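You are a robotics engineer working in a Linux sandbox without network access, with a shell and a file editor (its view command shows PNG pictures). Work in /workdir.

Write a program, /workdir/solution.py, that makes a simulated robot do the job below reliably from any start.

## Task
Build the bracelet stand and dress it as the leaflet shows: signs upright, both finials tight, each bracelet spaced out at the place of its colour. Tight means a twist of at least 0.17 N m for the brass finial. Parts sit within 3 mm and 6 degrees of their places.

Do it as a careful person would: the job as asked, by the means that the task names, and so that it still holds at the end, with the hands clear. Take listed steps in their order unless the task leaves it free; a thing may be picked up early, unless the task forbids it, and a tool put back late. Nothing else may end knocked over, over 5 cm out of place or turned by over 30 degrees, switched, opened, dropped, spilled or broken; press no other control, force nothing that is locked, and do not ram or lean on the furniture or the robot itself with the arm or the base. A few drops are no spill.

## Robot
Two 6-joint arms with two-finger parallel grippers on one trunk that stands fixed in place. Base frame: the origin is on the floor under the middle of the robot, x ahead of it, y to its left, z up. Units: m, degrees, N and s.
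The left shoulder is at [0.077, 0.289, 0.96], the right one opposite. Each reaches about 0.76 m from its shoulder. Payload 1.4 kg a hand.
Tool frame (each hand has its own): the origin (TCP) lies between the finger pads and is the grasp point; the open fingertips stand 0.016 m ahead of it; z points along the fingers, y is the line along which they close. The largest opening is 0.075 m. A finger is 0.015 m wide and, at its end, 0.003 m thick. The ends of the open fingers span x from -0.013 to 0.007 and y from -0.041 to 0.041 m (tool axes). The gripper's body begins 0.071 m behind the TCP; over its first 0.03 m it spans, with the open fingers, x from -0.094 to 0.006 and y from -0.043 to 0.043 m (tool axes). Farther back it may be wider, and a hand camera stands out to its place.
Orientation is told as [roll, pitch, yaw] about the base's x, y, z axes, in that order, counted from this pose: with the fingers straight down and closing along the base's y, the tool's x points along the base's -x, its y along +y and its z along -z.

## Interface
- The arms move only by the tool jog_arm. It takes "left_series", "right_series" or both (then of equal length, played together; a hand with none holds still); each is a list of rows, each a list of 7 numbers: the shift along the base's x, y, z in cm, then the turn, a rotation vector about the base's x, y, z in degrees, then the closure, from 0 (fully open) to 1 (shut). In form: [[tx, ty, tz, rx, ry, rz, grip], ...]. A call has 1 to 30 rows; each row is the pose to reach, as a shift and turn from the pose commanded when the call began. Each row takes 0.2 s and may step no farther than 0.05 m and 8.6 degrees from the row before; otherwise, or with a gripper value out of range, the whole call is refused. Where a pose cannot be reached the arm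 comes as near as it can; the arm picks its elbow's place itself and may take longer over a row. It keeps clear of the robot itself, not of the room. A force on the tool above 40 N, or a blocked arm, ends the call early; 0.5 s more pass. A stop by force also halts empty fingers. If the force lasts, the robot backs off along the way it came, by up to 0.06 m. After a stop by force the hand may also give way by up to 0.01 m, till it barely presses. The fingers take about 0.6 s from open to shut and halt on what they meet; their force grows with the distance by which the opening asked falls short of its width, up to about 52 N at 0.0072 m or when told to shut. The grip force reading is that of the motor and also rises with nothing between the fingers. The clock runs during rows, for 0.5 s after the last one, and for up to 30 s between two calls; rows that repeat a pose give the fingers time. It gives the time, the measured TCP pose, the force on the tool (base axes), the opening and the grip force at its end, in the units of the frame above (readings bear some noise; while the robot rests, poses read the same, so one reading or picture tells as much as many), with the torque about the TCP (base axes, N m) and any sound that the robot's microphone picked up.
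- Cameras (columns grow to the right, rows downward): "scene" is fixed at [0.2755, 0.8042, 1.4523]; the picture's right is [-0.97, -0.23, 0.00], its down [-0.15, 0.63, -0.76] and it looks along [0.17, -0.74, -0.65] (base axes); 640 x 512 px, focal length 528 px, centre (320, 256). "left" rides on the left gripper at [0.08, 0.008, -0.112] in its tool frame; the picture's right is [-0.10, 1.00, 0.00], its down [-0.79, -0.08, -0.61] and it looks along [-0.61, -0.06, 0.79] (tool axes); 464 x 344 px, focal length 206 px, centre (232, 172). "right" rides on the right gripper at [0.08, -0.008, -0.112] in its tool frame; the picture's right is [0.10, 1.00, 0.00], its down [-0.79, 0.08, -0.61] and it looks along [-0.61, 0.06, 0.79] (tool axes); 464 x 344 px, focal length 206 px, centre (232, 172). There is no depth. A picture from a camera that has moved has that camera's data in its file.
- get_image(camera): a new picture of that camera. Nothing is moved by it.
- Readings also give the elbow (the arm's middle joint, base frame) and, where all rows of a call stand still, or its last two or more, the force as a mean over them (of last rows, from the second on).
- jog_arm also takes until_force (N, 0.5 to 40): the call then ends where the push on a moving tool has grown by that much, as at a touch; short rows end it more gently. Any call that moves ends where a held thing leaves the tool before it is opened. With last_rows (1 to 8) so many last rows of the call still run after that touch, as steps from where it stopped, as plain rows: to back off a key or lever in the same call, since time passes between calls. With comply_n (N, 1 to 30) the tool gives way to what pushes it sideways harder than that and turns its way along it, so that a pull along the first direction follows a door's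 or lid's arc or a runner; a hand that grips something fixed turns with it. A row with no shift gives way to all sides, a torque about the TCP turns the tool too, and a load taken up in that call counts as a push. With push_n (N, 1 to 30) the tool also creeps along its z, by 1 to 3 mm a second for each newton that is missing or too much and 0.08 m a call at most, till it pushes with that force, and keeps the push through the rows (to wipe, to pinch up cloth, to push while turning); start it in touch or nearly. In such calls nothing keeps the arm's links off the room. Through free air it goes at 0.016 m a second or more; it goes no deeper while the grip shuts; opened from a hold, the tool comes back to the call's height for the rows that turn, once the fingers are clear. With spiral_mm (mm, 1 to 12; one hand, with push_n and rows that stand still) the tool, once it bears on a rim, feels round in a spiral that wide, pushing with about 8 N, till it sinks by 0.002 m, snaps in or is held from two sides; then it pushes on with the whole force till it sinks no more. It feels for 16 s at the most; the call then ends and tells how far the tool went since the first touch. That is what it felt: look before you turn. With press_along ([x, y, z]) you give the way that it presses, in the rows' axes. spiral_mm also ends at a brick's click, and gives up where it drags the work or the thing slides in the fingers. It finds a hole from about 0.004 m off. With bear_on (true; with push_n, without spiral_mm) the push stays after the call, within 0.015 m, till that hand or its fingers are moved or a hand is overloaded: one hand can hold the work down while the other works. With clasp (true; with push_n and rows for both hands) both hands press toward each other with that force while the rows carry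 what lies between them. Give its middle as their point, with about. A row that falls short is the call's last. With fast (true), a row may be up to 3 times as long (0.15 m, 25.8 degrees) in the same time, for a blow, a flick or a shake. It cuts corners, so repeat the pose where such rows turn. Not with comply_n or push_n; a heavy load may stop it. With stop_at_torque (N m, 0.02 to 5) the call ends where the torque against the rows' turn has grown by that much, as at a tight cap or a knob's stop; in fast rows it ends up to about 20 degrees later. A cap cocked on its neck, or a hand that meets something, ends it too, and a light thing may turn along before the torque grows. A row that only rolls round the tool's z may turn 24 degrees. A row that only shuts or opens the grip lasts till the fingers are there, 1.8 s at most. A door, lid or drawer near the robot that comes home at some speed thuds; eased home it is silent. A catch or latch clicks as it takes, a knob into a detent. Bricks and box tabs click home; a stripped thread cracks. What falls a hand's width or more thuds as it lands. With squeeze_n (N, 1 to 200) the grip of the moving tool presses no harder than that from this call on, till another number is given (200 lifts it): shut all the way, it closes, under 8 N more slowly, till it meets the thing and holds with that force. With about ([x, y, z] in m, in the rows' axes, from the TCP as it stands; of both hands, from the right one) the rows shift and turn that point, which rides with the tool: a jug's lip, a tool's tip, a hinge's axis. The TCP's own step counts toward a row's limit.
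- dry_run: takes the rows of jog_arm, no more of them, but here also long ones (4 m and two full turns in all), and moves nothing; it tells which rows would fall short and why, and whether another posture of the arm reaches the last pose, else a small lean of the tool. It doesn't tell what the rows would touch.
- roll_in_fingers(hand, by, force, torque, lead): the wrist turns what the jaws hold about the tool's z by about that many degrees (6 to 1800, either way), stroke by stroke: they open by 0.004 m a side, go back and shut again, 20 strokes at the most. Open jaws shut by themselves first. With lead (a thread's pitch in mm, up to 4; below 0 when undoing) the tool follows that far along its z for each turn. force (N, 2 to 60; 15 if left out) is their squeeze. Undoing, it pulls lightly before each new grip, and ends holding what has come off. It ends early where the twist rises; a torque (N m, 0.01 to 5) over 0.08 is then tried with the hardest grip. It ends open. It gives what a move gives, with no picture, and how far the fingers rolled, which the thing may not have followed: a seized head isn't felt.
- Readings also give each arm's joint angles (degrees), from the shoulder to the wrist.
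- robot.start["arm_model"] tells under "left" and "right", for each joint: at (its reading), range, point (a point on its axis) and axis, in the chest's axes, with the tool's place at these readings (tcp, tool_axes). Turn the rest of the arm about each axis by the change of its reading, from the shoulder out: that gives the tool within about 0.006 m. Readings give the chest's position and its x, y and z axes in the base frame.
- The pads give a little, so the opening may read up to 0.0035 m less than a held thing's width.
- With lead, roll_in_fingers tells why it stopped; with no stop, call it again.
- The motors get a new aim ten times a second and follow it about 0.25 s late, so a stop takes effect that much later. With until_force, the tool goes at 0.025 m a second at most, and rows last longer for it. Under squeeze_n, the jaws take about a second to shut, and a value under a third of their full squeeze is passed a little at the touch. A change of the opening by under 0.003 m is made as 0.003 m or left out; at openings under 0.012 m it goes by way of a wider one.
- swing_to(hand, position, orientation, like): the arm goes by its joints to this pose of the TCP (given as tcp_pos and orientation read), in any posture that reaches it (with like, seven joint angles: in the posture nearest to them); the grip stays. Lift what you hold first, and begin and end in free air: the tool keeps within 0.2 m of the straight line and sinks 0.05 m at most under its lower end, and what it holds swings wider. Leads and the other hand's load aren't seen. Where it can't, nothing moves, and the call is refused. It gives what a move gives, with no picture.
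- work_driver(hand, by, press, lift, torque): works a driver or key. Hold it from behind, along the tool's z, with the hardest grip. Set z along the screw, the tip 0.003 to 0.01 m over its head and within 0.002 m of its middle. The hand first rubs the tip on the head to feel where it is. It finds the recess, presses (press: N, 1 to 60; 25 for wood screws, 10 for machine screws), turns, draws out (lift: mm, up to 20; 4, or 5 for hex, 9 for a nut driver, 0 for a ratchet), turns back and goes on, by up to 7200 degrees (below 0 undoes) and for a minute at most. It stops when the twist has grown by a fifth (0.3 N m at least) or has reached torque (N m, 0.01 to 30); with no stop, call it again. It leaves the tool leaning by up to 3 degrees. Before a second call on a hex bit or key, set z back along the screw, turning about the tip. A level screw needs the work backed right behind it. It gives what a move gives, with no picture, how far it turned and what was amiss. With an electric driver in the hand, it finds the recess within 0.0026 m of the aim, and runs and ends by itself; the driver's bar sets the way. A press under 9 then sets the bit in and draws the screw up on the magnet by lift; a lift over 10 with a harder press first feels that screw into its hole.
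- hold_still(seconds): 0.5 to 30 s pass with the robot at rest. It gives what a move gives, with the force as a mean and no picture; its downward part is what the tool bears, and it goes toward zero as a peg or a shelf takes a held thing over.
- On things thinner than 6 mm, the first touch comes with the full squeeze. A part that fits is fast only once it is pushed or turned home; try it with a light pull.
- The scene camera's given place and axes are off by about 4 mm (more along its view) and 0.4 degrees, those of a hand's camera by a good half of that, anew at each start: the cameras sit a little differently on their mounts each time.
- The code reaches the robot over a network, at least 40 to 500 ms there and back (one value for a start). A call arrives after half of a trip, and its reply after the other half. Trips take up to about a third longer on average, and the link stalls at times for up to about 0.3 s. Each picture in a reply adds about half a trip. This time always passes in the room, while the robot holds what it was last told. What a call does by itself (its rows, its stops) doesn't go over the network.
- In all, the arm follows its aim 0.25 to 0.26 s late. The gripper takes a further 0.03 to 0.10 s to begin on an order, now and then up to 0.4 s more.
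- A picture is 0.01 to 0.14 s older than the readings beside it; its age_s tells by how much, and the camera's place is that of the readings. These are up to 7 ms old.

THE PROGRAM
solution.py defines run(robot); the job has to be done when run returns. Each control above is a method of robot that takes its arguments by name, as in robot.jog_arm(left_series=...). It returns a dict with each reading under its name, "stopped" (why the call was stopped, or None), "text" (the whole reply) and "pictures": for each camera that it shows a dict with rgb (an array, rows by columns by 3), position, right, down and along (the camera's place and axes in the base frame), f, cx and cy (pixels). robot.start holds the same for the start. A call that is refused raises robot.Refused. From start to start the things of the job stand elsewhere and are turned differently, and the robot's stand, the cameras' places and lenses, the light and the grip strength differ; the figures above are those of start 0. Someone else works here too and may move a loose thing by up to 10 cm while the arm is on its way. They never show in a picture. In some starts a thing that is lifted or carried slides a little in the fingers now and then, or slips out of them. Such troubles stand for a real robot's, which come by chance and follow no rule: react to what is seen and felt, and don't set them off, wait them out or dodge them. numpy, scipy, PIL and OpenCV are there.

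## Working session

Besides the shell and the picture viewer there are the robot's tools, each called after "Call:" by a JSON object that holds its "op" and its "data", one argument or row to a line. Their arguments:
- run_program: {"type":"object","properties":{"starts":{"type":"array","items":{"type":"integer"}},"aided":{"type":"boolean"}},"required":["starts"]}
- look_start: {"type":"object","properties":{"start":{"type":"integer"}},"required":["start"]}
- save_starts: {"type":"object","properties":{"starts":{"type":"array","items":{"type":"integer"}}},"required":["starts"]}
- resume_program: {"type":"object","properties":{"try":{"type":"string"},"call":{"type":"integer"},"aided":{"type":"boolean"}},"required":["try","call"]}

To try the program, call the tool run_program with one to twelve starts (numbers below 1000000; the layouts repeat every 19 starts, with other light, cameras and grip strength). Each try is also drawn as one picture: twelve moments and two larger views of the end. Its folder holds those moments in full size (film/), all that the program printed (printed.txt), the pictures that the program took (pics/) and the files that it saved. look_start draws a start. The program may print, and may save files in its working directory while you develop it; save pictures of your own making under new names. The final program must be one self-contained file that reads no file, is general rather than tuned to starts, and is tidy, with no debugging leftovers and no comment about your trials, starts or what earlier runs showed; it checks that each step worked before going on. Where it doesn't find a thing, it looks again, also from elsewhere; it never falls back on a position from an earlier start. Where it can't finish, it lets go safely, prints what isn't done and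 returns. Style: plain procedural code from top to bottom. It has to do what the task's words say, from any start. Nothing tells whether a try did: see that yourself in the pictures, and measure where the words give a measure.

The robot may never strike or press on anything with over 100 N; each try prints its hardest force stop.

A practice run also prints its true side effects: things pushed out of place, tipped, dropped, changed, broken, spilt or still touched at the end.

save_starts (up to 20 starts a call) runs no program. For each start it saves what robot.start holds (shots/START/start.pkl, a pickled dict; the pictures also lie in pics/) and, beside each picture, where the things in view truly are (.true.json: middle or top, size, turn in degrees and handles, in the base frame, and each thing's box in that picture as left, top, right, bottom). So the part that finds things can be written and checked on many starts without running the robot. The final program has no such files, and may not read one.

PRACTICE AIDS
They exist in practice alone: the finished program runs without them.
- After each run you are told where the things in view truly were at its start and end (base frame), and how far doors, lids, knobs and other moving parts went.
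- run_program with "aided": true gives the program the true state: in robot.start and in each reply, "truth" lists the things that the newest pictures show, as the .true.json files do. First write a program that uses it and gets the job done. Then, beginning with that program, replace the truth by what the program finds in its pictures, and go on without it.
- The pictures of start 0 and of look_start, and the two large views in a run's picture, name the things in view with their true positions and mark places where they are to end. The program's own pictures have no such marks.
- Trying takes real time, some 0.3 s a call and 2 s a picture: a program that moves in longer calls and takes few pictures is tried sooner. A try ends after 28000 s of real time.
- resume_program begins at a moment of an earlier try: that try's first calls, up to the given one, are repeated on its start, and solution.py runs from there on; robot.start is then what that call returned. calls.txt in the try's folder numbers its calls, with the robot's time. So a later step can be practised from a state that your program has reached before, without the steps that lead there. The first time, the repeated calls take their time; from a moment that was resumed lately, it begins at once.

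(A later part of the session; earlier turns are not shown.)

```bash
cd /workdir/dev; cat src/p0_head.py src/p1_arm.py src/p2_shapes.py
```

```text
import numpy as np
import cv2
from scipy.optimize import least_squares, linear_sum_assignment
from scipy.sparse.csgraph import dijkstra
from scipy.spatial.transform import Rotation
# ---------------------------------------------------------------- poses

def rot(turn):
    """Rotation matrix (or matrices) of a rotation vector in degrees."""
    return Rotation.from_rotvec(np.asarray(turn, float), degrees=True).as_matrix()


def turn_of(R):
    return Rotation.from_matrix(R[..., :3, :3]).as_rotvec(degrees=True)


def pose(R=np.eye(3), p=(0, 0, 0)):
    R, p = np.asarray(R, float), np.asarray(p, float)
    T = np.zeros(np.broadcast_shapes(R.shape[:-2], p.shape[:-1]) + (4, 4))
    T[..., :3, :3], T[..., :3, 3], T[..., 3, 3] = R, p, 1
    return T


def shift(x=0.0, y=0.0, z=0.0):
    return pose(p=(x, y, z))


def spin(x=0.0, y=0.0, z=0.0):
    return pose(rot((x, y, z)))


def turns(axis, step):
    """Poses that go once round an axis in steps of that many degrees."""
    return pose(rot(np.arange(0, 360, step)[:, None] * np.eye(3)[axis]))


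def nudge(step):
    """The pose of a shift (mm) and a turn (degrees) given as six numbers."""
    return pose(rot(step[..., 3:]), step[..., :3] / 1000)


def inv(T):
    R = np.swapaxes(T[..., :3, :3], -1, -2)
    return pose(R, -np.einsum("...ij,...j->...i", R, T[..., :3, 3]))


def put(T, points):
    """Points (n, 3) carried by a pose, or by each of many poses."""
    return np.asarray(points, float) @ np.swapaxes(T[..., :3, :3], -1, -2) + T[..., None, :3, 3]


def moved(T, step):
    return pose(T[..., :3, :3], T[..., :3, 3] + step)


def turned(T, turn, about):
    R = rot(turn)
    return pose(R @ T[:3, :3], about + R @ (T[:3, 3] - about))


def blend(A, B, parts):
    """Poses at the given fractions of the straight way from A to B."""
    parts = np.asarray(parts, float)[:, None]
    return pose(rot(parts * turn_of(B @ inv(A))) @ A[:3, :3], A[:3, 3] + parts * (B[:3, 3] - A[:3, 3]))


def gap(A, B):
    """Distance and angle between two poses."""
    return (np.linalg.norm(A[..., :3, 3] - B[..., :3, 3], axis=-1),
            np.linalg.norm(turn_of(A @ inv(B)), axis=-1))


def yaw_of(T):
    return np.degrees(np.arctan2(T[1, 0], T[0, 0]))


def wrap(angle, period=360.0):
    return (angle + period / 2) % period - period / 2


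def unit(v):
    return v / np.maximum(np.linalg.norm(v, axis=-1, keepdims=True), 1e-12)


def downward(heading=0.0, tilt=0.0, lean=0.0):
    """Tool with the fingers down, tilted toward its heading and leant about its own x."""
    return spin(z=heading) @ spin(y=180 - tilt) @ spin(x=lean)


# ---------------------------------------------------------------- kinematics

SIDE = {"left": 1.0, "right": -1.0}
OTHER = {"left": "right", "right": "left"}
JOINT_RANGE = np.array([[-148, 173], [-88, 118], [2, 175], [-88, 88], [2, 178], [-118, 118]], float)
UPPER_ARM, FOREARM, FOREARM_BEND, WRIST = 0.264, 0.2522, 13.76, 0.074
HAND = np.array([0.044, 0.0, 0.1663])
FULL_OPEN = 0.075
CAMERA_MOUNT = {"left": pose(rot([-28.46, -31.36, 91.73]), [0.0795, 0.0079, -0.1127]),
                "right": pose(rot([-30.57, -27.70, 81.06]), [0.0795, -0.0081, -0.1118])}


def shoulder(hand):
    return np.array([0.06, 0.3 * SIDE[hand], 0.96])


def about_axis(axis, angle):
    c, s = np.cos(np.radians(angle)), np.sin(np.radians(angle))
    i, j = (axis + 1) % 3, (axis + 2) % 3
    R = np.zeros(np.shape(angle) + (3, 3))
    R[..., axis, axis], R[..., i, i], R[..., j, j], R[..., i, j], R[..., j, i] = 1, c, c, -s, s
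    return R


def chain(hand, q):
    """Elbow, wrist pitch joint, wrist frame and tool pose for joint angles (..., 6)."""
    s, q = SIDE[hand], np.moveaxis(np.asarray(q, float), -1, 0)
    R = about_axis(2, -s * q[0])
    elbow = shoulder(hand) + 0.02 * R[..., 0] + UPPER_ARM * (R @ about_axis(1, q[1]))[..., 2]
    knuckle = elbow + FOREARM * (R @ about_axis(1, q[1] + q[2] - FOREARM_BEND))[..., 2]
    R = R @ about_axis(1, q[1] + q[2] + q[3])
    wrist = pose(R, knuckle + WRIST * R[..., 2])
    R = R @ about_axis(0, -s * (q[4] - 90)) @ about_axis(2, -s * q[5])
    return elbow, knuckle, wrist, pose(R, wrist[..., :3, 3] + R @ HAND)


def forward(hand, q):
    return chain(hand, q)[3]


def inverse(hand, T):
    """Joint angles (elbow up) for tool poses; NaN where the arm is too short."""
    s = SIDE[hand]
    w = np.moveaxis(T[..., :3, 3] - T[..., :3, :3] @ HAND - shoulder(hand), -1, 0)
    heading = np.degrees(np.arctan2(w[1], w[0]))
    A = about_axis(2, -heading) @ T[..., :3, :3]
    pitch = np.arctan2(A[..., 0, 2], A[..., 2, 2]) % (2 * np.pi)
    swing = np.degrees(np.arcsin(np.clip(-A[..., 1, 2], -1, 1)))
    roll = np.degrees(np.arctan2(A[..., 1, 0], A[..., 1, 1]))
    r, z = np.hypot(w[0], w[1]) - 0.02 - WRIST * np.sin(pitch), w[2] - WRIST * np.cos(pitch)
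    c = (r * r + z * z - UPPER_ARM ** 2 - FOREARM ** 2) / (2 * UPPER_ARM * FOREARM)
    bend = np.where(np.abs(c) <= 1, np.arccos(np.clip(c, -1, 1)), np.nan)
    lean = np.degrees(np.arctan2(r, z) - np.arctan2(FOREARM * np.sin(bend), UPPER_ARM + FOREARM * np.cos(bend)))
    elbow = np.degrees(bend) + FOREARM_BEND
    return np.stack([-s * heading, lean, elbow, np.degrees(pitch) - lean - elbow, 90 - s * swing, -s * roll], -1)


def jacobian(hand, q):
    """Tool shift (m) and turn (rad) for each radian of each joint."""
    T = forward(hand, np.vstack([q, q + 0.01 * np.eye(6)]))
    return np.vstack([(T[1:, :3, 3] - T[0, :3, 3]).T, np.radians(turn_of(T[1:] @ inv(T[0]))).T]) / np.radians(0.01)


def weight_torque(hand, q):
    """Torque (N m) with which each joint holds the arm up."""
    steps = np.asarray(q)[..., None, :] + np.vstack([np.zeros(6), 0.01 * np.eye(6)])
    elbow, knuckle, wrist, tool = chain(hand, steps)
    body = put(tool, [[-0.044, 0, -0.11]])[..., 0, 2]
    height = 1.22 * elbow[..., 2] + 0.72 * knuckle[..., 2] + 0.64 * wrist[..., 2, 3] + 0.6 * body
    return 9.81 * (height[..., 1:] - height[..., :1]) / np.radians(0.01)


# ---------------------------------------------------------------- shapes of the things (sizes in mm)

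TABLE_Z = 0.74
# Materials: mean and spread of log red/green, log blue/green and log brightness, each relative to the table top.
MATERIALS = {
    "table": (0.01, -0.01, -0.15, 0.02, 0.035, 0.35),
    "walnut": (0.35, -0.21, -0.95, 0.045, 0.05, 0.35),
    "oak": (0.25, -0.35, -0.7, 0.06, 0.08, 0.4),
    "brass": (0.27, -0.68, -0.9, 0.08, 0.22, 0.4),
    "velvet": (-0.03, 0.16, -1.05, 0.03, 0.045, 0.4),
    "grey": (0.02, 0.05, -0.9, 0.03, 0.04, 0.4),
    "pale": (0.0, 0.02, -0.3, 0.03, 0.04, 0.35),
    "paper": (-0.01, 0.1, 0.0, 0.03, 0.05, 0.3),
    "black": (0.08, 0.0, -2.1, 0.11, 0.1, 0.5),
    "red": (1.0, 0.0, -1.2, 0.25, 0.08, 0.35),
    "laced": (0.14, -0.22, -0.6, 0.07, 0.1, 0.45),
}
MATERIAL = {name: k for k, name in enumerate(MATERIALS)}
AXES = np.eye(3)


def spaced(half, step):
    n = int(np.ceil(2 * half / step))
    return (np.arange(n) + 0.5) * 2 * half / n - half


def block(size, centre, material, step=6):
    """A box as edge samples (point, direction, two face normals, outline only), skin samples, solid and opaque cores."""
    half, centre = np.array(size) / 2, np.array(centre, float)
    edges, skin = [], []
    for k in range(3):
        i, j = (k + 1) % 3, (k + 2) % 3
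        for a in (-1, 1):
            for b in (-1, 1):
                corner = centre + a * half[i] * AXES[i] + b * half[j] * AXES[j]
                edges += [np.r_[corner + t * AXES[k], AXES[k], a * AXES[i], b * AXES[j], 0] for t in spaced(half[k], step)]
            skin += [np.r_[centre + a * half[k] * AXES[k] + u * AXES[i] + v * AXES[j], a * AXES[k], MATERIAL[material]]
                     for u in spaced(half[i], step) for v in spaced(half[j], step)]
    return {"edges": edges, "skin": skin, "solids": [(pose(p=centre), half, -1)], "cores": [(pose(p=centre), half)]}


def drum(radius, length, centre, axis, material, cap=None, wall=None, step=6):
    """The same for a cylinder along one axis, or for a tube with that wall."""
    centre, along = np.array(centre, float), AXES[axis]
    ray = lambda a: np.cos(a) * AXES[(axis + 1) % 3] + np.sin(a) * AXES[(axis + 2) % 3]
    edges, skin = [], []
    for a in np.arange(32) * np.pi / 16:
        edges += [np.r_[centre + radius * ray(a) + t * along, along, ray(a - np.pi / 32), ray(a + np.pi / 32), 1]
                  for t in spaced(length / 2, 1.5 * step)]
    for r, out, paint in [(radius, 1, material)] + ([(radius - wall, -1, cap)] if wall else []):
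        for a in spaced(np.pi, min(step / r, 0.4)):
            edges += [np.r_[centre + r * ray(a) + end * length / 2 * along, ray(a + np.pi / 2), end * along, out * ray(a), 0]
                      for end in (-1, 1)]
            skin += [np.r_[centre + r * ray(a) + t * along, out * ray(a), MATERIAL[paint]] for t in spaced(length / 2, step)]
    frame = lambda a, r: pose(np.array([ray(a), ray(a + np.pi / 2), along]).T, centre + r * ray(a))
    if wall:
        solid = (frame(0, 0), np.array([wall, wall, length]) / 2, radius - wall / 2)
        cores = [(frame(a, solid[2]), np.array([wall - 1, radius / 2, length]) / 2) for a in np.arange(12) * np.pi / 6]
    else:
        skin += [np.r_[centre + r * ray(a) + end * length / 2 * along, end * along, MATERIAL[cap or material]]
                 for end in (-1, 1) for r in spaced(radius / 2, step) + radius / 2 for a in spaced(np.pi, step / r)]
        solid = (frame(0, 0), np.array([radius, radius, length / 2]), 0)
        cores = [(frame(a, 0), solid[1] * [0.69, 0.69, 1]) for a in (0, np.pi / 4)]
    return {"edges": edges, "skin": skin, "solids": [solid], "cores": cores}


def mouth(size, centre, up, material, step=4):
    """The rim of a rectangular hole in a level face, and what is seen in it."""
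    half, centre, normal = np.array(size) / 2, np.array(centre, float), up * AXES[2]
    edges = [np.r_[centre + a * half[1 - k] * AXES[1 - k] + t * AXES[k], AXES[k], normal, normal, 0]
             for k in (0, 1) for a in (-1, 1) for t in spaced(half[k], step)]
    skin = [np.r_[centre + [u, v, 0], normal, MATERIAL[material]]
            for u in spaced(half[0], step) for v in spaced(half[1], step)] if material else []
    return {"edges": edges, "skin": skin, "solids": [], "cores": [], "holes": [(pose(p=centre), np.r_[half, 1], -1)]}


def patch(piece):
    """Only the colour of a piece."""
    return {**piece, "edges": [], "solids": [], "cores": []}


def distance_to(solids, points):
    """Signed distance from points to the nearest solid: a box, or a cylinder or tube with that middle radius."""
    frames, halves, middles = solids
    local = put(inv(frames), points)
    across = np.abs(np.hypot(local[..., :1], local[..., 1:2]) - middles[:, None, None]) * [1, 0]
    over = np.abs(np.where(middles[:, None, None] < 0, local, np.concatenate([across, local[..., 2:]], -1))) - halves[:, None]
    return (np.linalg.norm(np.maximum(over, 0), axis=-1) + np.minimum(over.max(-1), 0)).min(0)


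def stacked(rows):
    """Rows of a pose and sizes in mm as one array for each column, in m."""
    frames, *sizes = map(np.array, zip(*rows))
    return pose(frames[:, :3, :3], frames[:, :3, 3] / 1000), *[size / 1000 for size in sizes]


def shape(*pieces):
    """Join pieces; skin that lies in a hole or against another piece is dropped."""
    order, skin = np.random.default_rng(0).permutation, []
    for piece in pieces:
        others = [solid for other in pieces if other is not piece for solid in other["solids"] + other.get("holes", [])]
        own = np.reshape(piece["skin"], (-1, 7))
        skin += list(own[distance_to(stacked(others), own[:, :3] / 1000) > 0.0001] if others else own)
    edges, skin = order([row for piece in pieces for row in piece["edges"]]), order(skin)
    edges[:, :3] /= 1000
    skin[:, :3] /= 1000
    frames, cores = stacked([core for piece in pieces for core in piece["cores"]])
    return {"edges": edges, "skin": skin, "frames": frames, "cores": cores - 0.0003,
            "solids": stacked([solid for piece in pieces for solid in piece["solids"]]),
            "radius": np.linalg.norm(edges[:, :3], axis=1).max(), "middle": pose(p=(edges[:, :3].min(0) + edges[:, :3].max(0)) / 2)}


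def finger_shape():
    """The outline of the open fingers as their camera sees it."""
    corners = np.array([[-41.6, 2, -23.3], [-26.2, 0.5, -8.1], [-9.7, 0.6, 14.9], [4.8, 0, 15], [4.8, 2.9, 15.4],
                        [4.8, 7.8, -11.6], [4.8, 15.1, -29.1], [4.8, 21.2, -43.8]]) + [0, 500 * FULL_OPEN, 0]
    edges = [np.r_[((a + b) / 2 + t * unit(b - a)) / 1000, unit(b - a), [0.6, 0, -0.8] * 2, 0]
             for line in (corners, corners * [1, -1, 1]) for a, b in zip(line, line[1:])
             for t in spaced(np.linalg.norm(b - a) / 2, 3)]
    return {"edges": np.array(edges), "frames": np.zeros((0, 4, 4)), "cores": np.zeros((0, 3))}


def post_shape(shaft):
    return shape(block((20, 20, shaft), (0, 0, shaft / 2), "oak"), block((14, 14, TENON), (0, 0, shaft + TENON / 2), "oak"),
                 drum(2.4, STUD, (0, 0, shaft + TENON + STUD / 2), 2, "brass", step=4))


def sign_shape(material):
    return shape(block((4, 54, 54), (0, 0, 0), material, 5))


TENON, STUD, HUB = 44, 12, 46
SHAFT = {"short post": 71, "tall post": 156}
SOCKET_X = {"short post": -30, "tall post": 66}
SLOT_X, SLOT_Y = -86, {"cream sign": 64, "black sign": 0, "red sign": -64}
POCKET_X = (-72, -24, 24, 72)
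SHAPES = {
    "base": shape(block((208, 204, 28), (0, 0, -14), "walnut", 8),
                  *[mouth((21, 21), (x, 0, 0), 1, "black") for x in SOCKET_X.values()],
                  *[mouth((5.2, 55.4), (SLOT_X, y, 0), 1, "black", 7) for y in SLOT_Y.values()]),
    "stand": shape(block((208, 204, 28), (0, 0, -14), "walnut", 50), block((6, 184, 34), (SLOT_X, 0, 17), "pale", 50),
                   *[block((66, 250, SHAFT[post] + 36), (x, 0, SHAFT[post] / 2 + 18), "velvet", 50) for post, x in SOCKET_X.items()]),
    "slab": shape(block((206, 206, 28), (0, 0, -14), "walnut", 8)),
    "bar": shape(block((36, HUB, HUB), (0, 0, 0), "oak"), *[mouth((15, 15), (0, 0, 23 * up), up, None) for up in (-1, 1)],
                 *[drum(22, 107, (71.5 * end, 0, 0), 0, "velvet", "brass", step=8) for end in (-1, 1)]),
    "short post": post_shape(SHAFT["short post"]),
    "tall post": post_shape(SHAFT["tall post"]),
    "collar": shape(*[block((40, 9, 9), (0, 15.5 * end, 0), "brass", 4) for end in (-1, 1)],
                    *[block((9, 40, 9), (15.5 * end, 0, 0), "brass", 4) for end in (-1, 1)]),
    "finial": shape(drum(12, 14.5, (0, 0, -3.75), 2, "brass", step=4), drum(8, 5, (0, 0, 6), 2, "brass", step=4),
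                    mouth((5, 5), (0, 0, -11), -1, "black", 2)),
    "cream sign": sign_shape("pale"),
    "black sign": sign_shape("black"),
    "red sign": sign_shape("red"),
    "bracelet": shape(drum(31.7, 19.5, (0, 0, 0), 0, "laced", "black", wall=2.4)),
    "tray": shape(block((210, 72, 16), (0, 0, 0), "grey", 8), *[mouth((26, 54), (x, 0, 8), 1, "grey", 8) for x in POCKET_X]),
    "rack": shape(block((104, 72, 22), (0, 0, 0), "pale")),
    "holder": shape(block((44, 94, 30), (0, 0, 0), "pale")),
    "leaflet": shape(block((3, 420, 310), (0, 0, 155), "paper", 50), patch(block((3.4, 420, 10), (0, 0, 6), "paper", 8)),
                     patch(block((3, 420, 20), (0, 0, -15), "table", 10)),
                     {**block((200, 430, 315), (103, 0, 157), "paper", 200), "edges": [], "skin": []}),
    "trunk": shape(block((370, 910, 36), (-20, 0, 839), "black", 50), block((90, 90, 900), (-100, 0, 1200), "black", 90)),
    "guard": shape(block((370, 910, 57), (-20, 0, 828.5), "black", 400)),
    "low clutter": shape(block((900, 1600, 75), (600, 0, 37), "table", 400)),
    "high clutter": shape(block((900, 1600, 75), (600, 0, 37), "table", 400), block((700, 1600, 215), (720, 0, 107), "table", 400),
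                          block((300, 1600, 270), (870, 0, 135), "table", 400)),
    "fingers": finger_shape(),
}
# The ways in which each kind lies on the table, and the turn after which it looks the same.
POST_RESTS = {"upright": (shift(z=0.006), 90), "standing": (shift(), 90), "lying": (shift(z=0.01) @ spin(y=90), 360)}
SIGN_RESTS = {"upright": (shift(z=0.033), 180), "lying": (shift(z=0.002) @ spin(y=90), 360)}
RESTS = {
    "base": {"upright": (shift(z=0.028), 360)},
    "slab": {"upright": (shift(z=0.028), 90)},
    "bar": {"upright": (shift(z=0.023), 180), "lying": (shift(z=0.023) @ spin(x=90), 180)},
    "short post": POST_RESTS, "tall post": POST_RESTS,
    "collar": {"upright": (shift(z=0.0045), 90), "on edge": (shift(z=0.02) @ spin(y=90), 180)},
    "finial": {"upright": (shift(z=0.011), 1), "lying": (shift(z=0.012) @ spin(y=90), 360),
               "upturned": (shift(z=0.011) @ spin(y=180), 1)},
    "cream sign": SIGN_RESTS, "black sign": SIGN_RESTS, "red sign": SIGN_RESTS,
    "bracelet": {"upright": (shift(z=0.035), 180), "lying": (shift(z=0.01) @ spin(y=90), 1)},
    "tray": {"upright": (shift(z=0.008), 180)},
    "leaflet": {"upright": (spin(y=31), 90)},
}
```

```bash
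cd /workdir/dev; cat src/p3_vision.py
```

```text
# ---------------------------------------------------------------- pictures

def colour_tables():
    """For each colour bin: how much likelier each material is than the background, and which dye it shows."""
    bins = np.stack(np.meshgrid(*[low + (np.arange(n) + 0.5) * step for low, step, n in COLOUR_BINS], indexing="ij"), -1)
    bins, model = bins.reshape(-1, 1, 3), np.array(list(MATERIALS.values()))
    spread = np.sqrt(model[:, 3:] ** 2 + (np.array([0.015, 0.02, 0]) * (0.7 - np.minimum(bins[..., 2:], 0))) ** 2)
    likely = np.exp(-0.5 * (((bins - model[:, :3]) / spread) ** 2).sum(-1)) / spread.prod(-1) + 1
    verdicts = np.clip(np.log(2 * likely / (likely.mean(1) + likely[:, 0])[:, None]) / 1.5, -1, 1)
    paper, laced = verdicts[:, MATERIAL["paper"]], verdicts[:, MATERIAL["laced"]]
    plain = verdicts[:, [MATERIAL[name] for name in ("walnut", "oak", "velvet")]].max(1)
    tints, rays = bins[:, 0, :2] - LACE, np.array(list(HUES.values())) - LACE
    dyes = (unit(tints) @ unit(rays).T > 0.95) & ((np.linalg.norm(tints, axis=1) > 0.3) & (plain < 0.3))[:, None]
    laced[:] = np.max([2 * dyes.any(1) - 1, laced, 0.5 * paper], 0)
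    return verdicts.astype(np.float32), dyes


LACE = (0.12, -0.17)
HUES = {"teal": (-1.0, 0.08), "blue": (-0.4, 0.6), "purple": (0.43, 0.55), "red": (0.85, -0.02),
        "orange": (0.75, -0.52), "yellow": (0.22, -1.1), "green": (-0.6, -0.6)}
COLOUR_BINS = [(-1.0, 0.025, 104), (-1.5, 0.03, 84), (-3.0, 0.25, 14)]
COLOUR_TABLE, DYE_TABLE = colour_tables()


def project(picture, X):
    return X[..., :2] / np.maximum(X[..., 2:], 1e-3) * picture["f"] + picture["centre"]


def in_sight(picture, X, pixels):
    """Whether points fall on a part of the picture that the gripper leaves free, and their places in it."""
    rows, columns = picture["free"].shape
    u = np.clip(pixels[..., 0] + 0.5, 0, columns - 1).astype(np.int32)
    v = np.clip(pixels[..., 1] + 0.5, 0, rows - 1).astype(np.int32)
    place = v * columns + u
    return picture["free"].ravel()[place] & (X[..., 2] > 0.02), place


def gripper_pieces(width):
    """Corners of convex pieces (tool frame) that cover the fingers and the gripper's body."""
    tip = np.array([[5, 0, 15], [-10, 0, 15], [5, 3, 15], [5, 8, -12], [-26, 0, -8], [5, 0, -30]]) / 1000
    root = np.array([[5, 8, -12], [5, 24, -50], [5, 0, -60], [5, 14, -70], [-26, 0, -8], [-48, 0, -29], [-92, 0, -48]]) / 1000
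    body = np.array([[x, y, z] for x, z in ((7, -64), (7, -95), (-94, -50), (-94, -95)) for y in (-44, 44)]) / 1000
    return [(piece + [0, width / 2, 0]) * [1, side, 1] for piece in (tip, root) for side in (-1, 1)] + [body]


def develop(shot, hand, mount, width, way):
    """A picture made ready for fitting: colour bins, edge directions and the part that the gripper leaves free."""
    seen_from = pose(Rotation.from_matrix(np.array([shot["right"], shot["down"], shot["along"]]).T).as_matrix(), shot["position"])
    smooth = cv2.GaussianBlur(shot["rgb"].astype(np.float32), (0, 0), 0.6)
    picture = {"hand": hand, "q": inverse(hand, seen_from @ inv(CAMERA_MOUNT[hand])), "way": way, "width": width,
               "smooth": np.round(smooth).astype(np.uint8), "f": shot["f"], "centre": np.array([shot["cx"], shot["cy"]]) - 0.5}
    free = np.zeros(smooth.shape[:2], np.uint8)
    free[3:-3, 3:-3] = 1
    for piece in gripper_pieces(width):
        outline = cv2.convexHull(np.round(project(picture, put(inv(mount), piece))).astype(np.int32))
        cv2.fillPoly(free, [outline], 0)
        cv2.polylines(free, [outline], True, 0, 5)
    picture["free"] = free > 0
    shade = np.log(smooth + 12)
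    du, dv = cv2.Sobel(shade, cv2.CV_32F, 1, 0) / 8, cv2.Sobel(shade, cv2.CV_32F, 0, 1) / 8
    uu, vv, uv = [cv2.GaussianBlur(product.sum(-1), (0, 0), 1.3) for product in (du * du, dv * dv, du * dv)]
    picture["grain"] = np.float16(np.stack([uu - vv, 2 * uv], -1) / (uu + vv + 0.004)[..., None]).reshape(-1, 2)
    return picture


def tints_of(picture, places=slice(None)):
    """Log red/green, log blue/green and log brightness of pixels."""
    shade = np.log(picture["smooth"].reshape(-1, 3)[places] + np.float32(12))
    return shade @ np.float32([[1, 0, 1 / 3], [-1, -1, 1 / 3], [0, 1, 1 / 3]])


def table_pixels(picture, eye):
    """Tints of the pixels that look at the stretch of table in front of the robot."""
    x, y = np.meshgrid(np.arange(0.3, 0.72, 0.01), np.arange(-0.5, 0.6, 0.01))
    X = put(inv(eye), np.stack([x.ravel(), y.ravel(), np.full(x.size, TABLE_Z)], -1))
    seen, place = in_sight(picture, X, project(picture, X))
    return tints_of(picture, place[seen])


def balance(picture, eye, cast):
    """Refer the colours to those of the table top, and bin them."""
    tints = table_pixels(picture, eye)
    tints = tints[np.abs(tints[:, :2] - cast[:2]).max(1) < 0.06]
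    level = np.percentile(tints[:, 2], 75) if len(tints) > 150 else cast[2]
    tints = (tints_of(picture) - np.float32([cast[0], cast[1], level])).T
    index = [np.clip((tint - low) / step, 0, n - 1).astype(int) for tint, (low, step, n) in zip(tints, COLOUR_BINS)]
    picture["bins"] = np.ravel_multi_index(index, [n for _, _, n in COLOUR_BINS]).astype(np.int32)


# ---------------------------------------------------------------- fitting shapes to pictures

def first_hit(eye, ways, frames, halves):
    """How far along each way from the eye it meets each box, in lengths of that way."""
    back = inv(frames)
    start, ways = put(back, [eye]), ways @ np.swapaxes(back[:, :3, :3], 1, 2) + 1e-12
    a, b = (-halves[:, None] - start) / ways, (halves[:, None] - start) / ways
    enter, leave = np.minimum(a, b).max(-1), np.maximum(a, b).min(-1)
    return np.where((enter < leave) & (enter > 0), enter, np.inf)


def view_of(picture, eye, covers=()):
    """A picture with its camera's pose, and the depth at which known things (kind, pose) cover it."""
    view = {"picture": picture, "eye": eye, "depth": np.full(picture["free"].size, 9, np.float16)}
    for kind, T in covers:
        cover(view, kind, T)
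    return view


def cover(view, kind, T):
    picture = view["picture"]
    depth = view["depth"].reshape(picture["free"].shape)
    for frame, half in zip(inv(view["eye"]) @ T @ SHAPES[kind]["frames"], SHAPES[kind]["cores"] + 0.001):
        corners = put(frame, CORNERS * half)
        pixels = np.clip(project(picture, corners), 0, depth.shape[::-1])
        (u0, v0), (u1, v1) = pixels.min(0).astype(int), np.ceil(pixels.max(0)).astype(int)
        if corners[:, 2].max() > 0 and u1 > u0 and v1 > v0:
            flat = (np.stack(np.meshgrid(np.arange(u0, u1, 2), np.arange(v0, v1, 2)), -1) + 0.5 - picture["centre"]) / picture["f"]
            hits = first_hit(np.zeros(3), np.insert(flat.reshape(-1, 2), 2, 1, 1), frame[None], half[None]).reshape(flat.shape[:2])
            depth[v0:v1, u0:u1] = np.minimum(depth[v0:v1, u0:u1], hits.repeat(2, 0).repeat(2, 1)[:v1 - v0, :u1 - u0])


def edges_in_view(view, T, edges):
    """Pixels and normals of edge samples at poses T in the camera, and which are outlines or creases in sight."""
    picture = view["picture"]
    X, turn = put(T, edges[:, :3]), np.swapaxes(T[..., :3, :3], -1, -2)
    eye = inv(T)[..., None, :3, 3]
    sight = unit(edges[:, :3] - eye)
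    a, b = (sight * edges[:, 6:9]).sum(-1), (sight * edges[:, 9:12]).sum(-1)
    pixels, along = project(picture, X), edges[:, 3:6] @ turn
    normal = unit((along[..., :2] * X[..., 2:] - X[..., :2] * along[..., 2:])[..., ::-1] * [1, -1])
    seen, place = in_sight(picture, X, pixels)
    seen &= view["depth"][place] > X[..., 2] - 0.004
    outline = seen & np.where(edges[:, 12] > 0, a * b < 0, (np.minimum(a, b) < -0.1) & ((a * b < 0) | (a == b)))
    crease = seen & ~outline & (edges[:, 12] == 0) & (np.maximum(a, b) < 0)
    return pixels, normal, place, outline, crease


def likeness(kind, poses, views, samples=120):
    """How well a shape at each pose fits the colours and edges of the views (-1 to 1), and how much of it is seen."""
    skin, edges = SHAPES[kind]["skin"][:samples], SHAPES[kind]["edges"][:2 * samples]
    sums = np.zeros((4, len(poses)))
    for view in views:
        picture, cameras = view["picture"], inv(view["eye"]) @ poses
        ahead = np.nonzero(cameras[:, 2, 3] > 0.3 * np.linalg.norm(cameras[:, :3, 3], axis=1))[0]
        for some in np.array_split(ahead, len(ahead) // 1000 + 1):
            T = cameras[some]
            X = put(T, skin[:, :3])
            seen, place = in_sight(picture, X, project(picture, X))
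            facing = -(unit(X) * (skin[:, 3:6] @ np.swapaxes(T[:, :3, :3], 1, 2))).sum(-1)
            near = 1 / np.maximum(np.linalg.norm(T[:, :3, 3], axis=1), 0.3) ** 2
            weight = seen * np.maximum(facing, 0) * (view["depth"][place] > X[..., 2] - 0.004)
            sums[0, some] += near * (weight * COLOUR_TABLE[picture["bins"][place], skin[:, 6].astype(int)]).sum(1)
            sums[1, some] += near * weight.sum(1)
            _, normal, place, outline, _ = edges_in_view(view, T, edges)
            grain = picture["grain"][place]
            agree = grain[..., 0] * (normal[..., 0] ** 2 - normal[..., 1] ** 2) + grain[..., 1] * 2 * normal.prod(-1)
            sums[2, some] += near * (outline * agree).sum(1)
            sums[3, some] += near * outline.sum(1)
    doubt = 0.25 * len(skin)
    return sums[0] / (sums[1] + doubt), sums[2] / (sums[3] + doubt)


def trace(view, kind, T, reach):
    """Look across each visible edge sample for the nearest clear edge in the picture."""
    picture, form = view["picture"], SHAPES[kind]
    edges = form["edges"]
    pixels, normal, _, outline, crease = edges_in_view(view, inv(view["eye"]) @ T, edges)
    seen = np.nonzero(outline | crease & (reach < 4))[0]
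    eye = (inv(T) @ view["eye"])[:3, 3]
    seen = seen[(first_hit(eye, edges[seen, :3] - eye, form["frames"], form["cores"]) > 0.995).all(0)]
    if not len(seen):
        return None
    pixels, normal, steps = pixels[seen], normal[seen], np.arange(-reach - 1, reach + 1.01, 0.5)
    profile = np.float32(0)
    for aside in (-1.2, 0, 1.2):
        where = (pixels[:, None] + normal[:, None] * steps[:, None] + aside * normal[:, None, ::-1] * [1, -1]).astype(np.float32)
        profile = profile + cv2.remap(picture["smooth"], where[..., 0], where[..., 1], cv2.INTER_LINEAR, borderMode=cv2.BORDER_REPLICATE) / 3
    slope = np.linalg.norm(profile[:, 2:] - profile[:, :-2], axis=-1)
    before, peak, after, steps = slope[:, :-2], slope[:, 1:-1], slope[:, 2:], steps[2:-2]
    strength = peak / (profile[:, 2:-2].mean(-1) + 25) * ((peak >= before) & (peak >= after))
    best = (np.sqrt(strength) * np.exp(-0.5 * (steps / (0.8 * reach)) ** 2)).argmax(1)
    a, b, c, strength = [array[np.arange(len(best)), best] for array in (before, peak, after, strength)]
    offset = steps[best] + 0.5 * np.clip(0.5 * (a - c) / (a - 2 * b + c - 1e-6), -0.5, 0.5)
    return {"points": edges[seen, :3], "pixels": pixels + normal * offset[:, None], "normal": normal, "which": seen,
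            "weight": np.clip((strength - 0.04) / 0.2, 0, 1) * np.where(outline[seen], 1, 0.4), "outline": outline[seen]}


def refine(kind, start, views, spread, reach=4, axes=None, guess=None):
    """Fit a shape's pose to the edges in the views. The pose may leave the start by the spread (3 mm, 3 degrees)
    in the given axes. Gives the pose, the share of outline found, its number of samples and the fit's information."""
    axes = pose(p=start[:3, 3]) if axes is None else axes
    stiffness = np.diag((np.array(spread, float) * np.repeat([0.001, np.pi / 180], 3)) ** -2.0)
    T, reaches = start if guess is None else guess, [reach * 0.62 ** k for k in range(8) if reach * 0.62 ** k > 2.2] + [2, 2]
    for reach in reaches:
        traces = [(view, trace(view, kind, T, reach)) for view in views]
        traces = [(view, found) for view, found in traces if found]
        if not traces:
            return start, 0.0, 0, np.zeros((6, 6))
        scale = max(0.35 * reach - 0.1, 0.6)
        for _ in range(3):
            information, pull, misses = np.zeros((6, 6)), np.zeros(6), []
            for view, found in traces:
                camera = inv(view["eye"]) @ axes
                local = put(inv(axes) @ T, found["points"])
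                X, normal = put(camera, local), found["normal"]
                miss = ((found["pixels"] - project(view["picture"], X)) * normal).sum(1)
                slope = np.c_[normal, -(normal * X[:, :2]).sum(1) / X[:, 2]] * view["picture"]["f"] / X[:, 2:] @ camera[:3, :3]
                J = np.c_[slope, np.cross(local, slope)]
                weight = found["weight"] / (1 + (miss / scale) ** 2) ** 2 / (2 * scale) ** 2
                information += J.T @ (J * weight[:, None])
                pull += J.T @ (weight * miss)
                misses.append(((np.abs(miss) < 1) & (found["weight"] > 0.1))[found["outline"]])
            off = inv(axes) @ T @ inv(start) @ axes
            step = np.linalg.solve(information + stiffness, pull - stiffness @ np.r_[off[:3, 3], np.radians(turn_of(off))])
            T = axes @ pose(rot(np.degrees(step[3:])), step[:3]) @ inv(axes) @ T
    hits = np.concatenate(misses)
    return T, hits.sum() / (len(hits) + 3), len(hits), information


# ---------------------------------------------------------------- finding things on the table

CELL = 0.004
SHARES_ROOM = [{"bracelet", "tray"}, {"short post", "tall post", "holder"}, {"cream sign", "black sign", "red sign", "rack"}]
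TABLE = np.array([[0.1, -0.8], [1.0, 0.8]])


def on_table(points, margin):
    return ((points[..., :2] >= TABLE[0] + margin) & (points[..., :2] <= TABLE[1] - margin)).all(-1)


def chart(views, low, high):
    """A grid over part of the table, for which the views' verdicts on each material are gathered height by height."""
    return {"views": views, "low": np.array(low), "size": np.ceil((np.array(high) - low) / CELL).astype(int), "layers": {}}


def layer(grid, level):
    if level not in grid["layers"]:
        x, y = np.meshgrid(*[grid["low"][k] + CELL * np.arange(grid["size"][k]) for k in (0, 1)], indexing="ij")
        points = np.stack([x.ravel(), y.ravel(), np.full(x.size, TABLE_Z + 2 * CELL * level)], -1)
        total, weights = np.zeros((x.size, len(MATERIALS)), np.float32), np.full(x.size, 1, np.float32)
        for view in grid["views"]:
            X = put(inv(view["eye"]), points)
            seen, place = in_sight(view["picture"], X, project(view["picture"], X))
            seen = np.nonzero(seen & (view["depth"][place] > X[:, 2] - 0.01))[0]
            weight = (np.maximum((X[seen] ** 2).sum(1), 0.09) ** -1.5).astype(np.float32) / 3
            total[seen] += weight[:, None] * COLOUR_TABLE[view["picture"]["bins"][place[seen]]]
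            weights[seen] += weight
        grid["layers"][level] = (total / weights[:, None]).T.reshape(-1, *x.shape).copy()
    return grid["layers"][level]


def yaws_for(kind, rest):
    period = RESTS[kind][rest][1]
    return spaced(period / 2, np.clip(0.35 / SHAPES[kind]["radius"], 5, 15))


def hunches(kind, rest, grid, count):
    """The poses on the grid, lying in one way, whose colours fit best."""
    resting, skin = RESTS[kind][rest][0], SHAPES[kind]["skin"]
    best, best_yaw = np.full(grid["size"], -1.0), np.zeros(grid["size"])
    for yaw in yaws_for(kind, rest):
        T = spin(z=yaw) @ resting
        shown = skin[skin[:, 3:6] @ T[:3, :3].T @ [-0.5, 0, 0.85] > 0.2][:48]
        score = np.zeros(grid["size"], np.float32)
        for (x, y, z), material in zip(put(T, shown[:, :3]) / CELL, shown[:, 6].astype(int)):
            score += np.roll(layer(grid, round(z / 2))[material], (-round(x), -round(y)), (0, 1)) / len(shown)
        best_yaw[score > best], best = yaw, np.maximum(best, score)
    cells = np.argwhere((best >= cv2.dilate(best, np.ones((3, 3)))) & (best > -0.3))
    cells = cells[np.argsort(-best[tuple(cells.T)])]
    cells = cells[on_table(grid["low"] + CELL * cells, 0.0)][:count]
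    places = np.c_[grid["low"] + CELL * cells, np.full(len(cells), TABLE_Z)]
    return pose(rot(best_yaw[tuple(cells.T)][:, None] * AXES[2]), places) @ resting


def scatter(T, spread, count, axes=None):
    """Poses strewn about a pose by the spread (3 mm, 3 degrees) in the given axes; the first is the pose itself."""
    steps = np.random.default_rng(1).normal(size=(count, 6)) * spread * (np.arange(count) > 0)[:, None]
    axes = pose(p=T[:3, 3]) if axes is None else axes
    return axes @ nudge(steps) @ inv(axes) @ T


def best_views(views, T, count=5):
    """The views that show a place from nearest and with least in the way."""
    merits = []
    for view in views:
        X = put(inv(view["eye"]), T[:3, 3] + CORNERS * 0.02)
        seen, place = in_sight(view["picture"], X, project(view["picture"], X))
        merits.append((seen & (view["depth"][place] > X[:, 2] - 0.03)).mean() / np.linalg.norm(X[0]) ** 2)
    return [views[k] for k in np.argsort(merits)[::-1][:count] if merits[k] > 0]


def settle_on(kind, T, views, spread):
    """Search about a pose, then fit the edges. Gives the pose and its merit."""
    for part in (1, 0.4):
        poses = scatter(T, part * np.array(spread), 120)
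        T = poses[np.argmax(sum(likeness(kind, poses, views, 60)))]
    T, found, _, _ = refine(kind, T, views, np.maximum(spread, 0.3), 3)
    colour, edge = likeness(kind, T[None], views, 200)
    return T, float(found + colour[0] + 2 * edge[0]) / 4


def closeness(kind, T, views):
    """How closely clear edges and the right colours lie where a thing at this pose would show them (up to 1).
    Edges that run across the picture count as much as those that run up it."""
    marks, counts = np.zeros(2), np.ones(2)
    for view in views:
        if found := trace(view, kind, T, 2):
            miss = ((found["pixels"] - project(view["picture"], put(inv(view["eye"]) @ T, found["points"]))) * found["normal"]).sum(1)
            shares = found["outline"][:, None] * found["normal"] ** 2
            marks, counts = marks + (np.sqrt(found["weight"]) * np.exp(-(miss / 0.7) ** 2)) @ shares, counts + shares.sum(0)
    return float(0.75 * (marks / counts).mean() + 0.25 * likeness(kind, T[None], views, 200)[0][0])


def track(kind, start, views, spread, axes=None, trust=0.08):
    """Fit a thing that is seen from near by: where it should be, unless a pose about there fits clearly better."""
    poses = scatter(start, spread, 400, axes)
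    guesses = [start, start, *poses[np.argsort(-sum(likeness(kind, poses, views, 60)))[:3]]]
    fits = [refine(kind, start, views, spread, reach, axes, guess)[0] for guess, reach in zip(guesses, (3, 8, 5, 5, 5))]
    merits = np.array([closeness(kind, T, views) for T in fits])
    best = np.argmax(merits + [trust, 0, 0, 0, 0])
    return fits[best], merits[best]


def riders(name):
    """The parts that go along when a thing is moved."""
    return [other for other, thing in THINGS.items() if thing["state"] == "placed" and name == "base"]


def is_vacant(kind, poses):
    """Whether a thing could be at each pose, given those that are known."""
    mates = [other for group in SHARES_ROOM if kind in group for other in group - {kind}]
    skip = [name for name, thing in THINGS.items() if thing["kind"] in mates or thing["state"] in ("held", "guessed")] + riders(kind)
    centres = np.array([thing["pose"][:3, 3] for name, thing in THINGS.items() if name not in skip])
    apart = np.linalg.norm(poses[..., None, :3, 3] - centres, axis=-1).min(-1)
    return (thing_room(kind, poses, ["table", *skip]) > -0.005) & (apart > min(0.02, SHAPES[kind]["radius"]) * (1 + 4 * (kind == "tray")))


def try_poses(kind, rest, poses, scores, views, tries):
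    """Fit the most promising of these poses. Gives (merit, rest, pose) for each."""
    radius, found, taken = SHAPES[kind]["radius"], [], []
    slack, turn = max(4, 40 * radius), np.clip(0.25 / radius, 2.5, 10)
    spread = [slack, slack, 2 if rest == "upright" and kind not in ("tray", "base", "finial", "collar") else 0, 0, 0, turn]
    poses = poses[np.argsort(-scores)[:200]]
    for T in poses[is_vacant(kind, poses)]:
        if len(taken) < tries and all(gap(T, other)[0] > 0.0045 * slack for other in taken):
            taken.append(T)
            T, merit = settle_on(kind, T, best_views(views, T), spread)
            found.append((merit, rest, T))
    return found


def set_down(thing):
    """Put a thing at the height at which it rests; a bracelet stands higher in a tray than on the table."""
    T, height = thing["pose"], RESTS[thing["kind"]][thing["rest"]][0][2, 3]
    if (thing["kind"], thing["rest"]) == ("bracelet", "upright"):
        trays = [put(inv(tray["pose"]), [T[:3, 3]])[0, :2] for tray in THINGS.values() if tray["kind"] == "tray"]
        height = 0.038 if any((np.abs(place) < [0.1, 0.03]).all() for place in trays) else 0.0325
    thing["pose"] = moved(T, (TABLE_Z + height - T[2, 3]) * AXES[2])


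def find(kind, views, rests, tries=6):
    """Likely poses of a kind of thing anywhere on the table."""
    grid, found = chart(views, TABLE[0] - 0.05, TABLE[1]), []
    for rest in rests:
        poses = hunches(kind, rest, grid, 200)
        found += try_poses(kind, rest, poses, sum(likeness(kind, poses, views, 60)), views, tries)
    return found


def floor_at(places):
    """The height of what a thing would lie on at each place."""
    heights = np.full(len(places), TABLE_Z)
    for thing in THINGS.values():
        if thing["kind"] in ("base", "tray", "rack", "holder") and thing["state"] != "guessed":
            half = SHAPES[thing["kind"]]["solids"][1][0]
            over = (np.abs(put(inv(thing["pose"]), places)[:, :2]) < half[:2]).all(1)
            heights[over] = (thing["pose"] @ SHAPES[thing["kind"]]["middle"])[2, 3] + half[2]
    return heights


def search(kind, views, rests, centre, reach):
    """The same near one place, also on top of other things, by trying every pose there."""
    steps, found = spaced(reach, max(0.005, 0.06 * SHAPES[kind]["radius"])), []
    places = np.array([[centre[0] + x, centre[1] + y, TABLE_Z] for x in steps for y in steps if np.hypot(x, y) <= reach])
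    places = np.unique(np.vstack([places, np.c_[places[:, :2], floor_at(places)]]), axis=0)
    near = best_views(views, pose(p=centre), 4)
    for rest in rests:
        resting = RESTS[kind][rest][0]
        resting = moved(resting, (resting @ SHAPES[kind]["middle"])[:3, 3] * [-1, -1, 0])
        poses = np.vstack([moved(spin(z=yaw) @ resting, places) for yaw in yaws_for(kind, rest)])
        found += try_poses(kind, rest, poses, sum(likeness(kind, poses, near, 30)), views, 3)
    return found


def middle_of(kind, T):
    return (T @ SHAPES[kind]["middle"])[..., :3, 3]


def fit_freely(kind, T, views):
    """Search widely about a pose, for a thing that leans on another. Gives the pose and its merit."""
    turn = np.clip(0.9 / SHAPES[kind]["radius"], 7, 28)
    for part in (1, 1, 0.6, 0.35):
        poses = scatter(T, part * np.array([9, 9, 7, turn, turn, turn]), 500, pose(spin(z=100 * part)[:3, :3], middle_of(kind, T)))
        T = poses[np.argmax(sum(likeness(kind, poses, views, 60)))]
    return settle_on(kind, T, views, [2, 2, 2, turn / 5, turn / 5, turn / 5])


def print_up(T, views):
    """A sign's pose, turned in its plane so that its print lies in the upper half."""
    y, z = np.meshgrid(spaced(0.023, 0.001), spaced(0.023, 0.001))
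    points, toward = np.c_[np.zeros(y.size), y.ravel(), z.ravel()], np.zeros(3)
    for view in views:
        X = put(inv(view["eye"]) @ T, points)
        seen, place = in_sight(view["picture"], X, project(view["picture"], X))
        shade = tints_of(view["picture"], place)[:, 2].reshape(y.shape)
        detail = np.abs(shade - cv2.GaussianBlur(shade, (0, 0), 2.5)).ravel()
        toward += (detail - detail.mean()) @ points * (seen & (view["depth"][place] > X[:, 2] - 0.004)).mean() ** 4
    return T @ max(turns(0, 90), key=lambda turn: turn[:3, 2] @ toward)


def hues_of(T, views):
    """For a bracelet, the share of its outside that shows each colour; white is the lack of any."""
    skin, dyes = SHAPES["bracelet"]["skin"], [np.zeros((20, len(HUES)))]
    skin = skin[skin[:, 6] == MATERIAL["laced"]]
    for view in best_views(views, T, 8):
        camera = inv(view["eye"]) @ T
        X = put(camera, skin[:, :3])
        seen, place = in_sight(view["picture"], X, project(view["picture"], X))
        seen &= (view["depth"][place] > X[:, 2] - 0.006) & ((unit(X) * (skin[:, 3:6] @ camera[:3, :3].T)).sum(1) < -0.2)
        dyes.append(DYE_TABLE[view["picture"]["bins"][place[seen]]])
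    shares = np.sqrt(np.vstack(dyes).mean(0))
    return dict(zip([*HUES, "white"], [*shares, 0.45 - shares.max()]))


def find_table(grid):
    """Note the stretch that the table top covers."""
    bare = cv2.morphologyEx((layer(grid, 0)[MATERIAL["table"]] > 0.15).astype(np.uint8), cv2.MORPH_OPEN, np.ones((3, 3)))
    x, y = [grid["low"][k] + CELL * np.arange(grid["size"][k]) for k in (0, 1)]
    near = x[np.argmax(bare[:, np.abs(y) < 0.55].mean(1) > 0.12)]
    across = y[bare[(x > near) & (x < near + 0.4)].mean(0) > 0.3]
    TABLE[:] = [[near, across.min(initial=-0.5)], [near + 0.65, across.max(initial=0.5)]]


def odd_spots(views):
    """Places on the table where something lies that isn't known, the oddest first."""
    grid = chart(views, TABLE[0] + 0.008, TABLE[1] - 0.02)
    odd = cv2.GaussianBlur(np.maximum(0.2 - layer(grid, 0)[MATERIAL["table"]], 0), (0, 0), 4)
    cells, spots = np.argwhere(odd > -1)[np.argsort(-odd.ravel())[:np.count_nonzero(odd > 0.1)]], []
    places = np.c_[grid["low"] + CELL * cells, np.full(len(cells), TABLE_Z + 0.02)]
    places = places[room_round(places[:, None], 0.0, ["table", "unknown"]) > 0.01] if len(cells) else places
    while len(places):
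        spots.append(places[0])
        places = places[np.linalg.norm(places - places[0], axis=1) > 0.05]
    return spots
```

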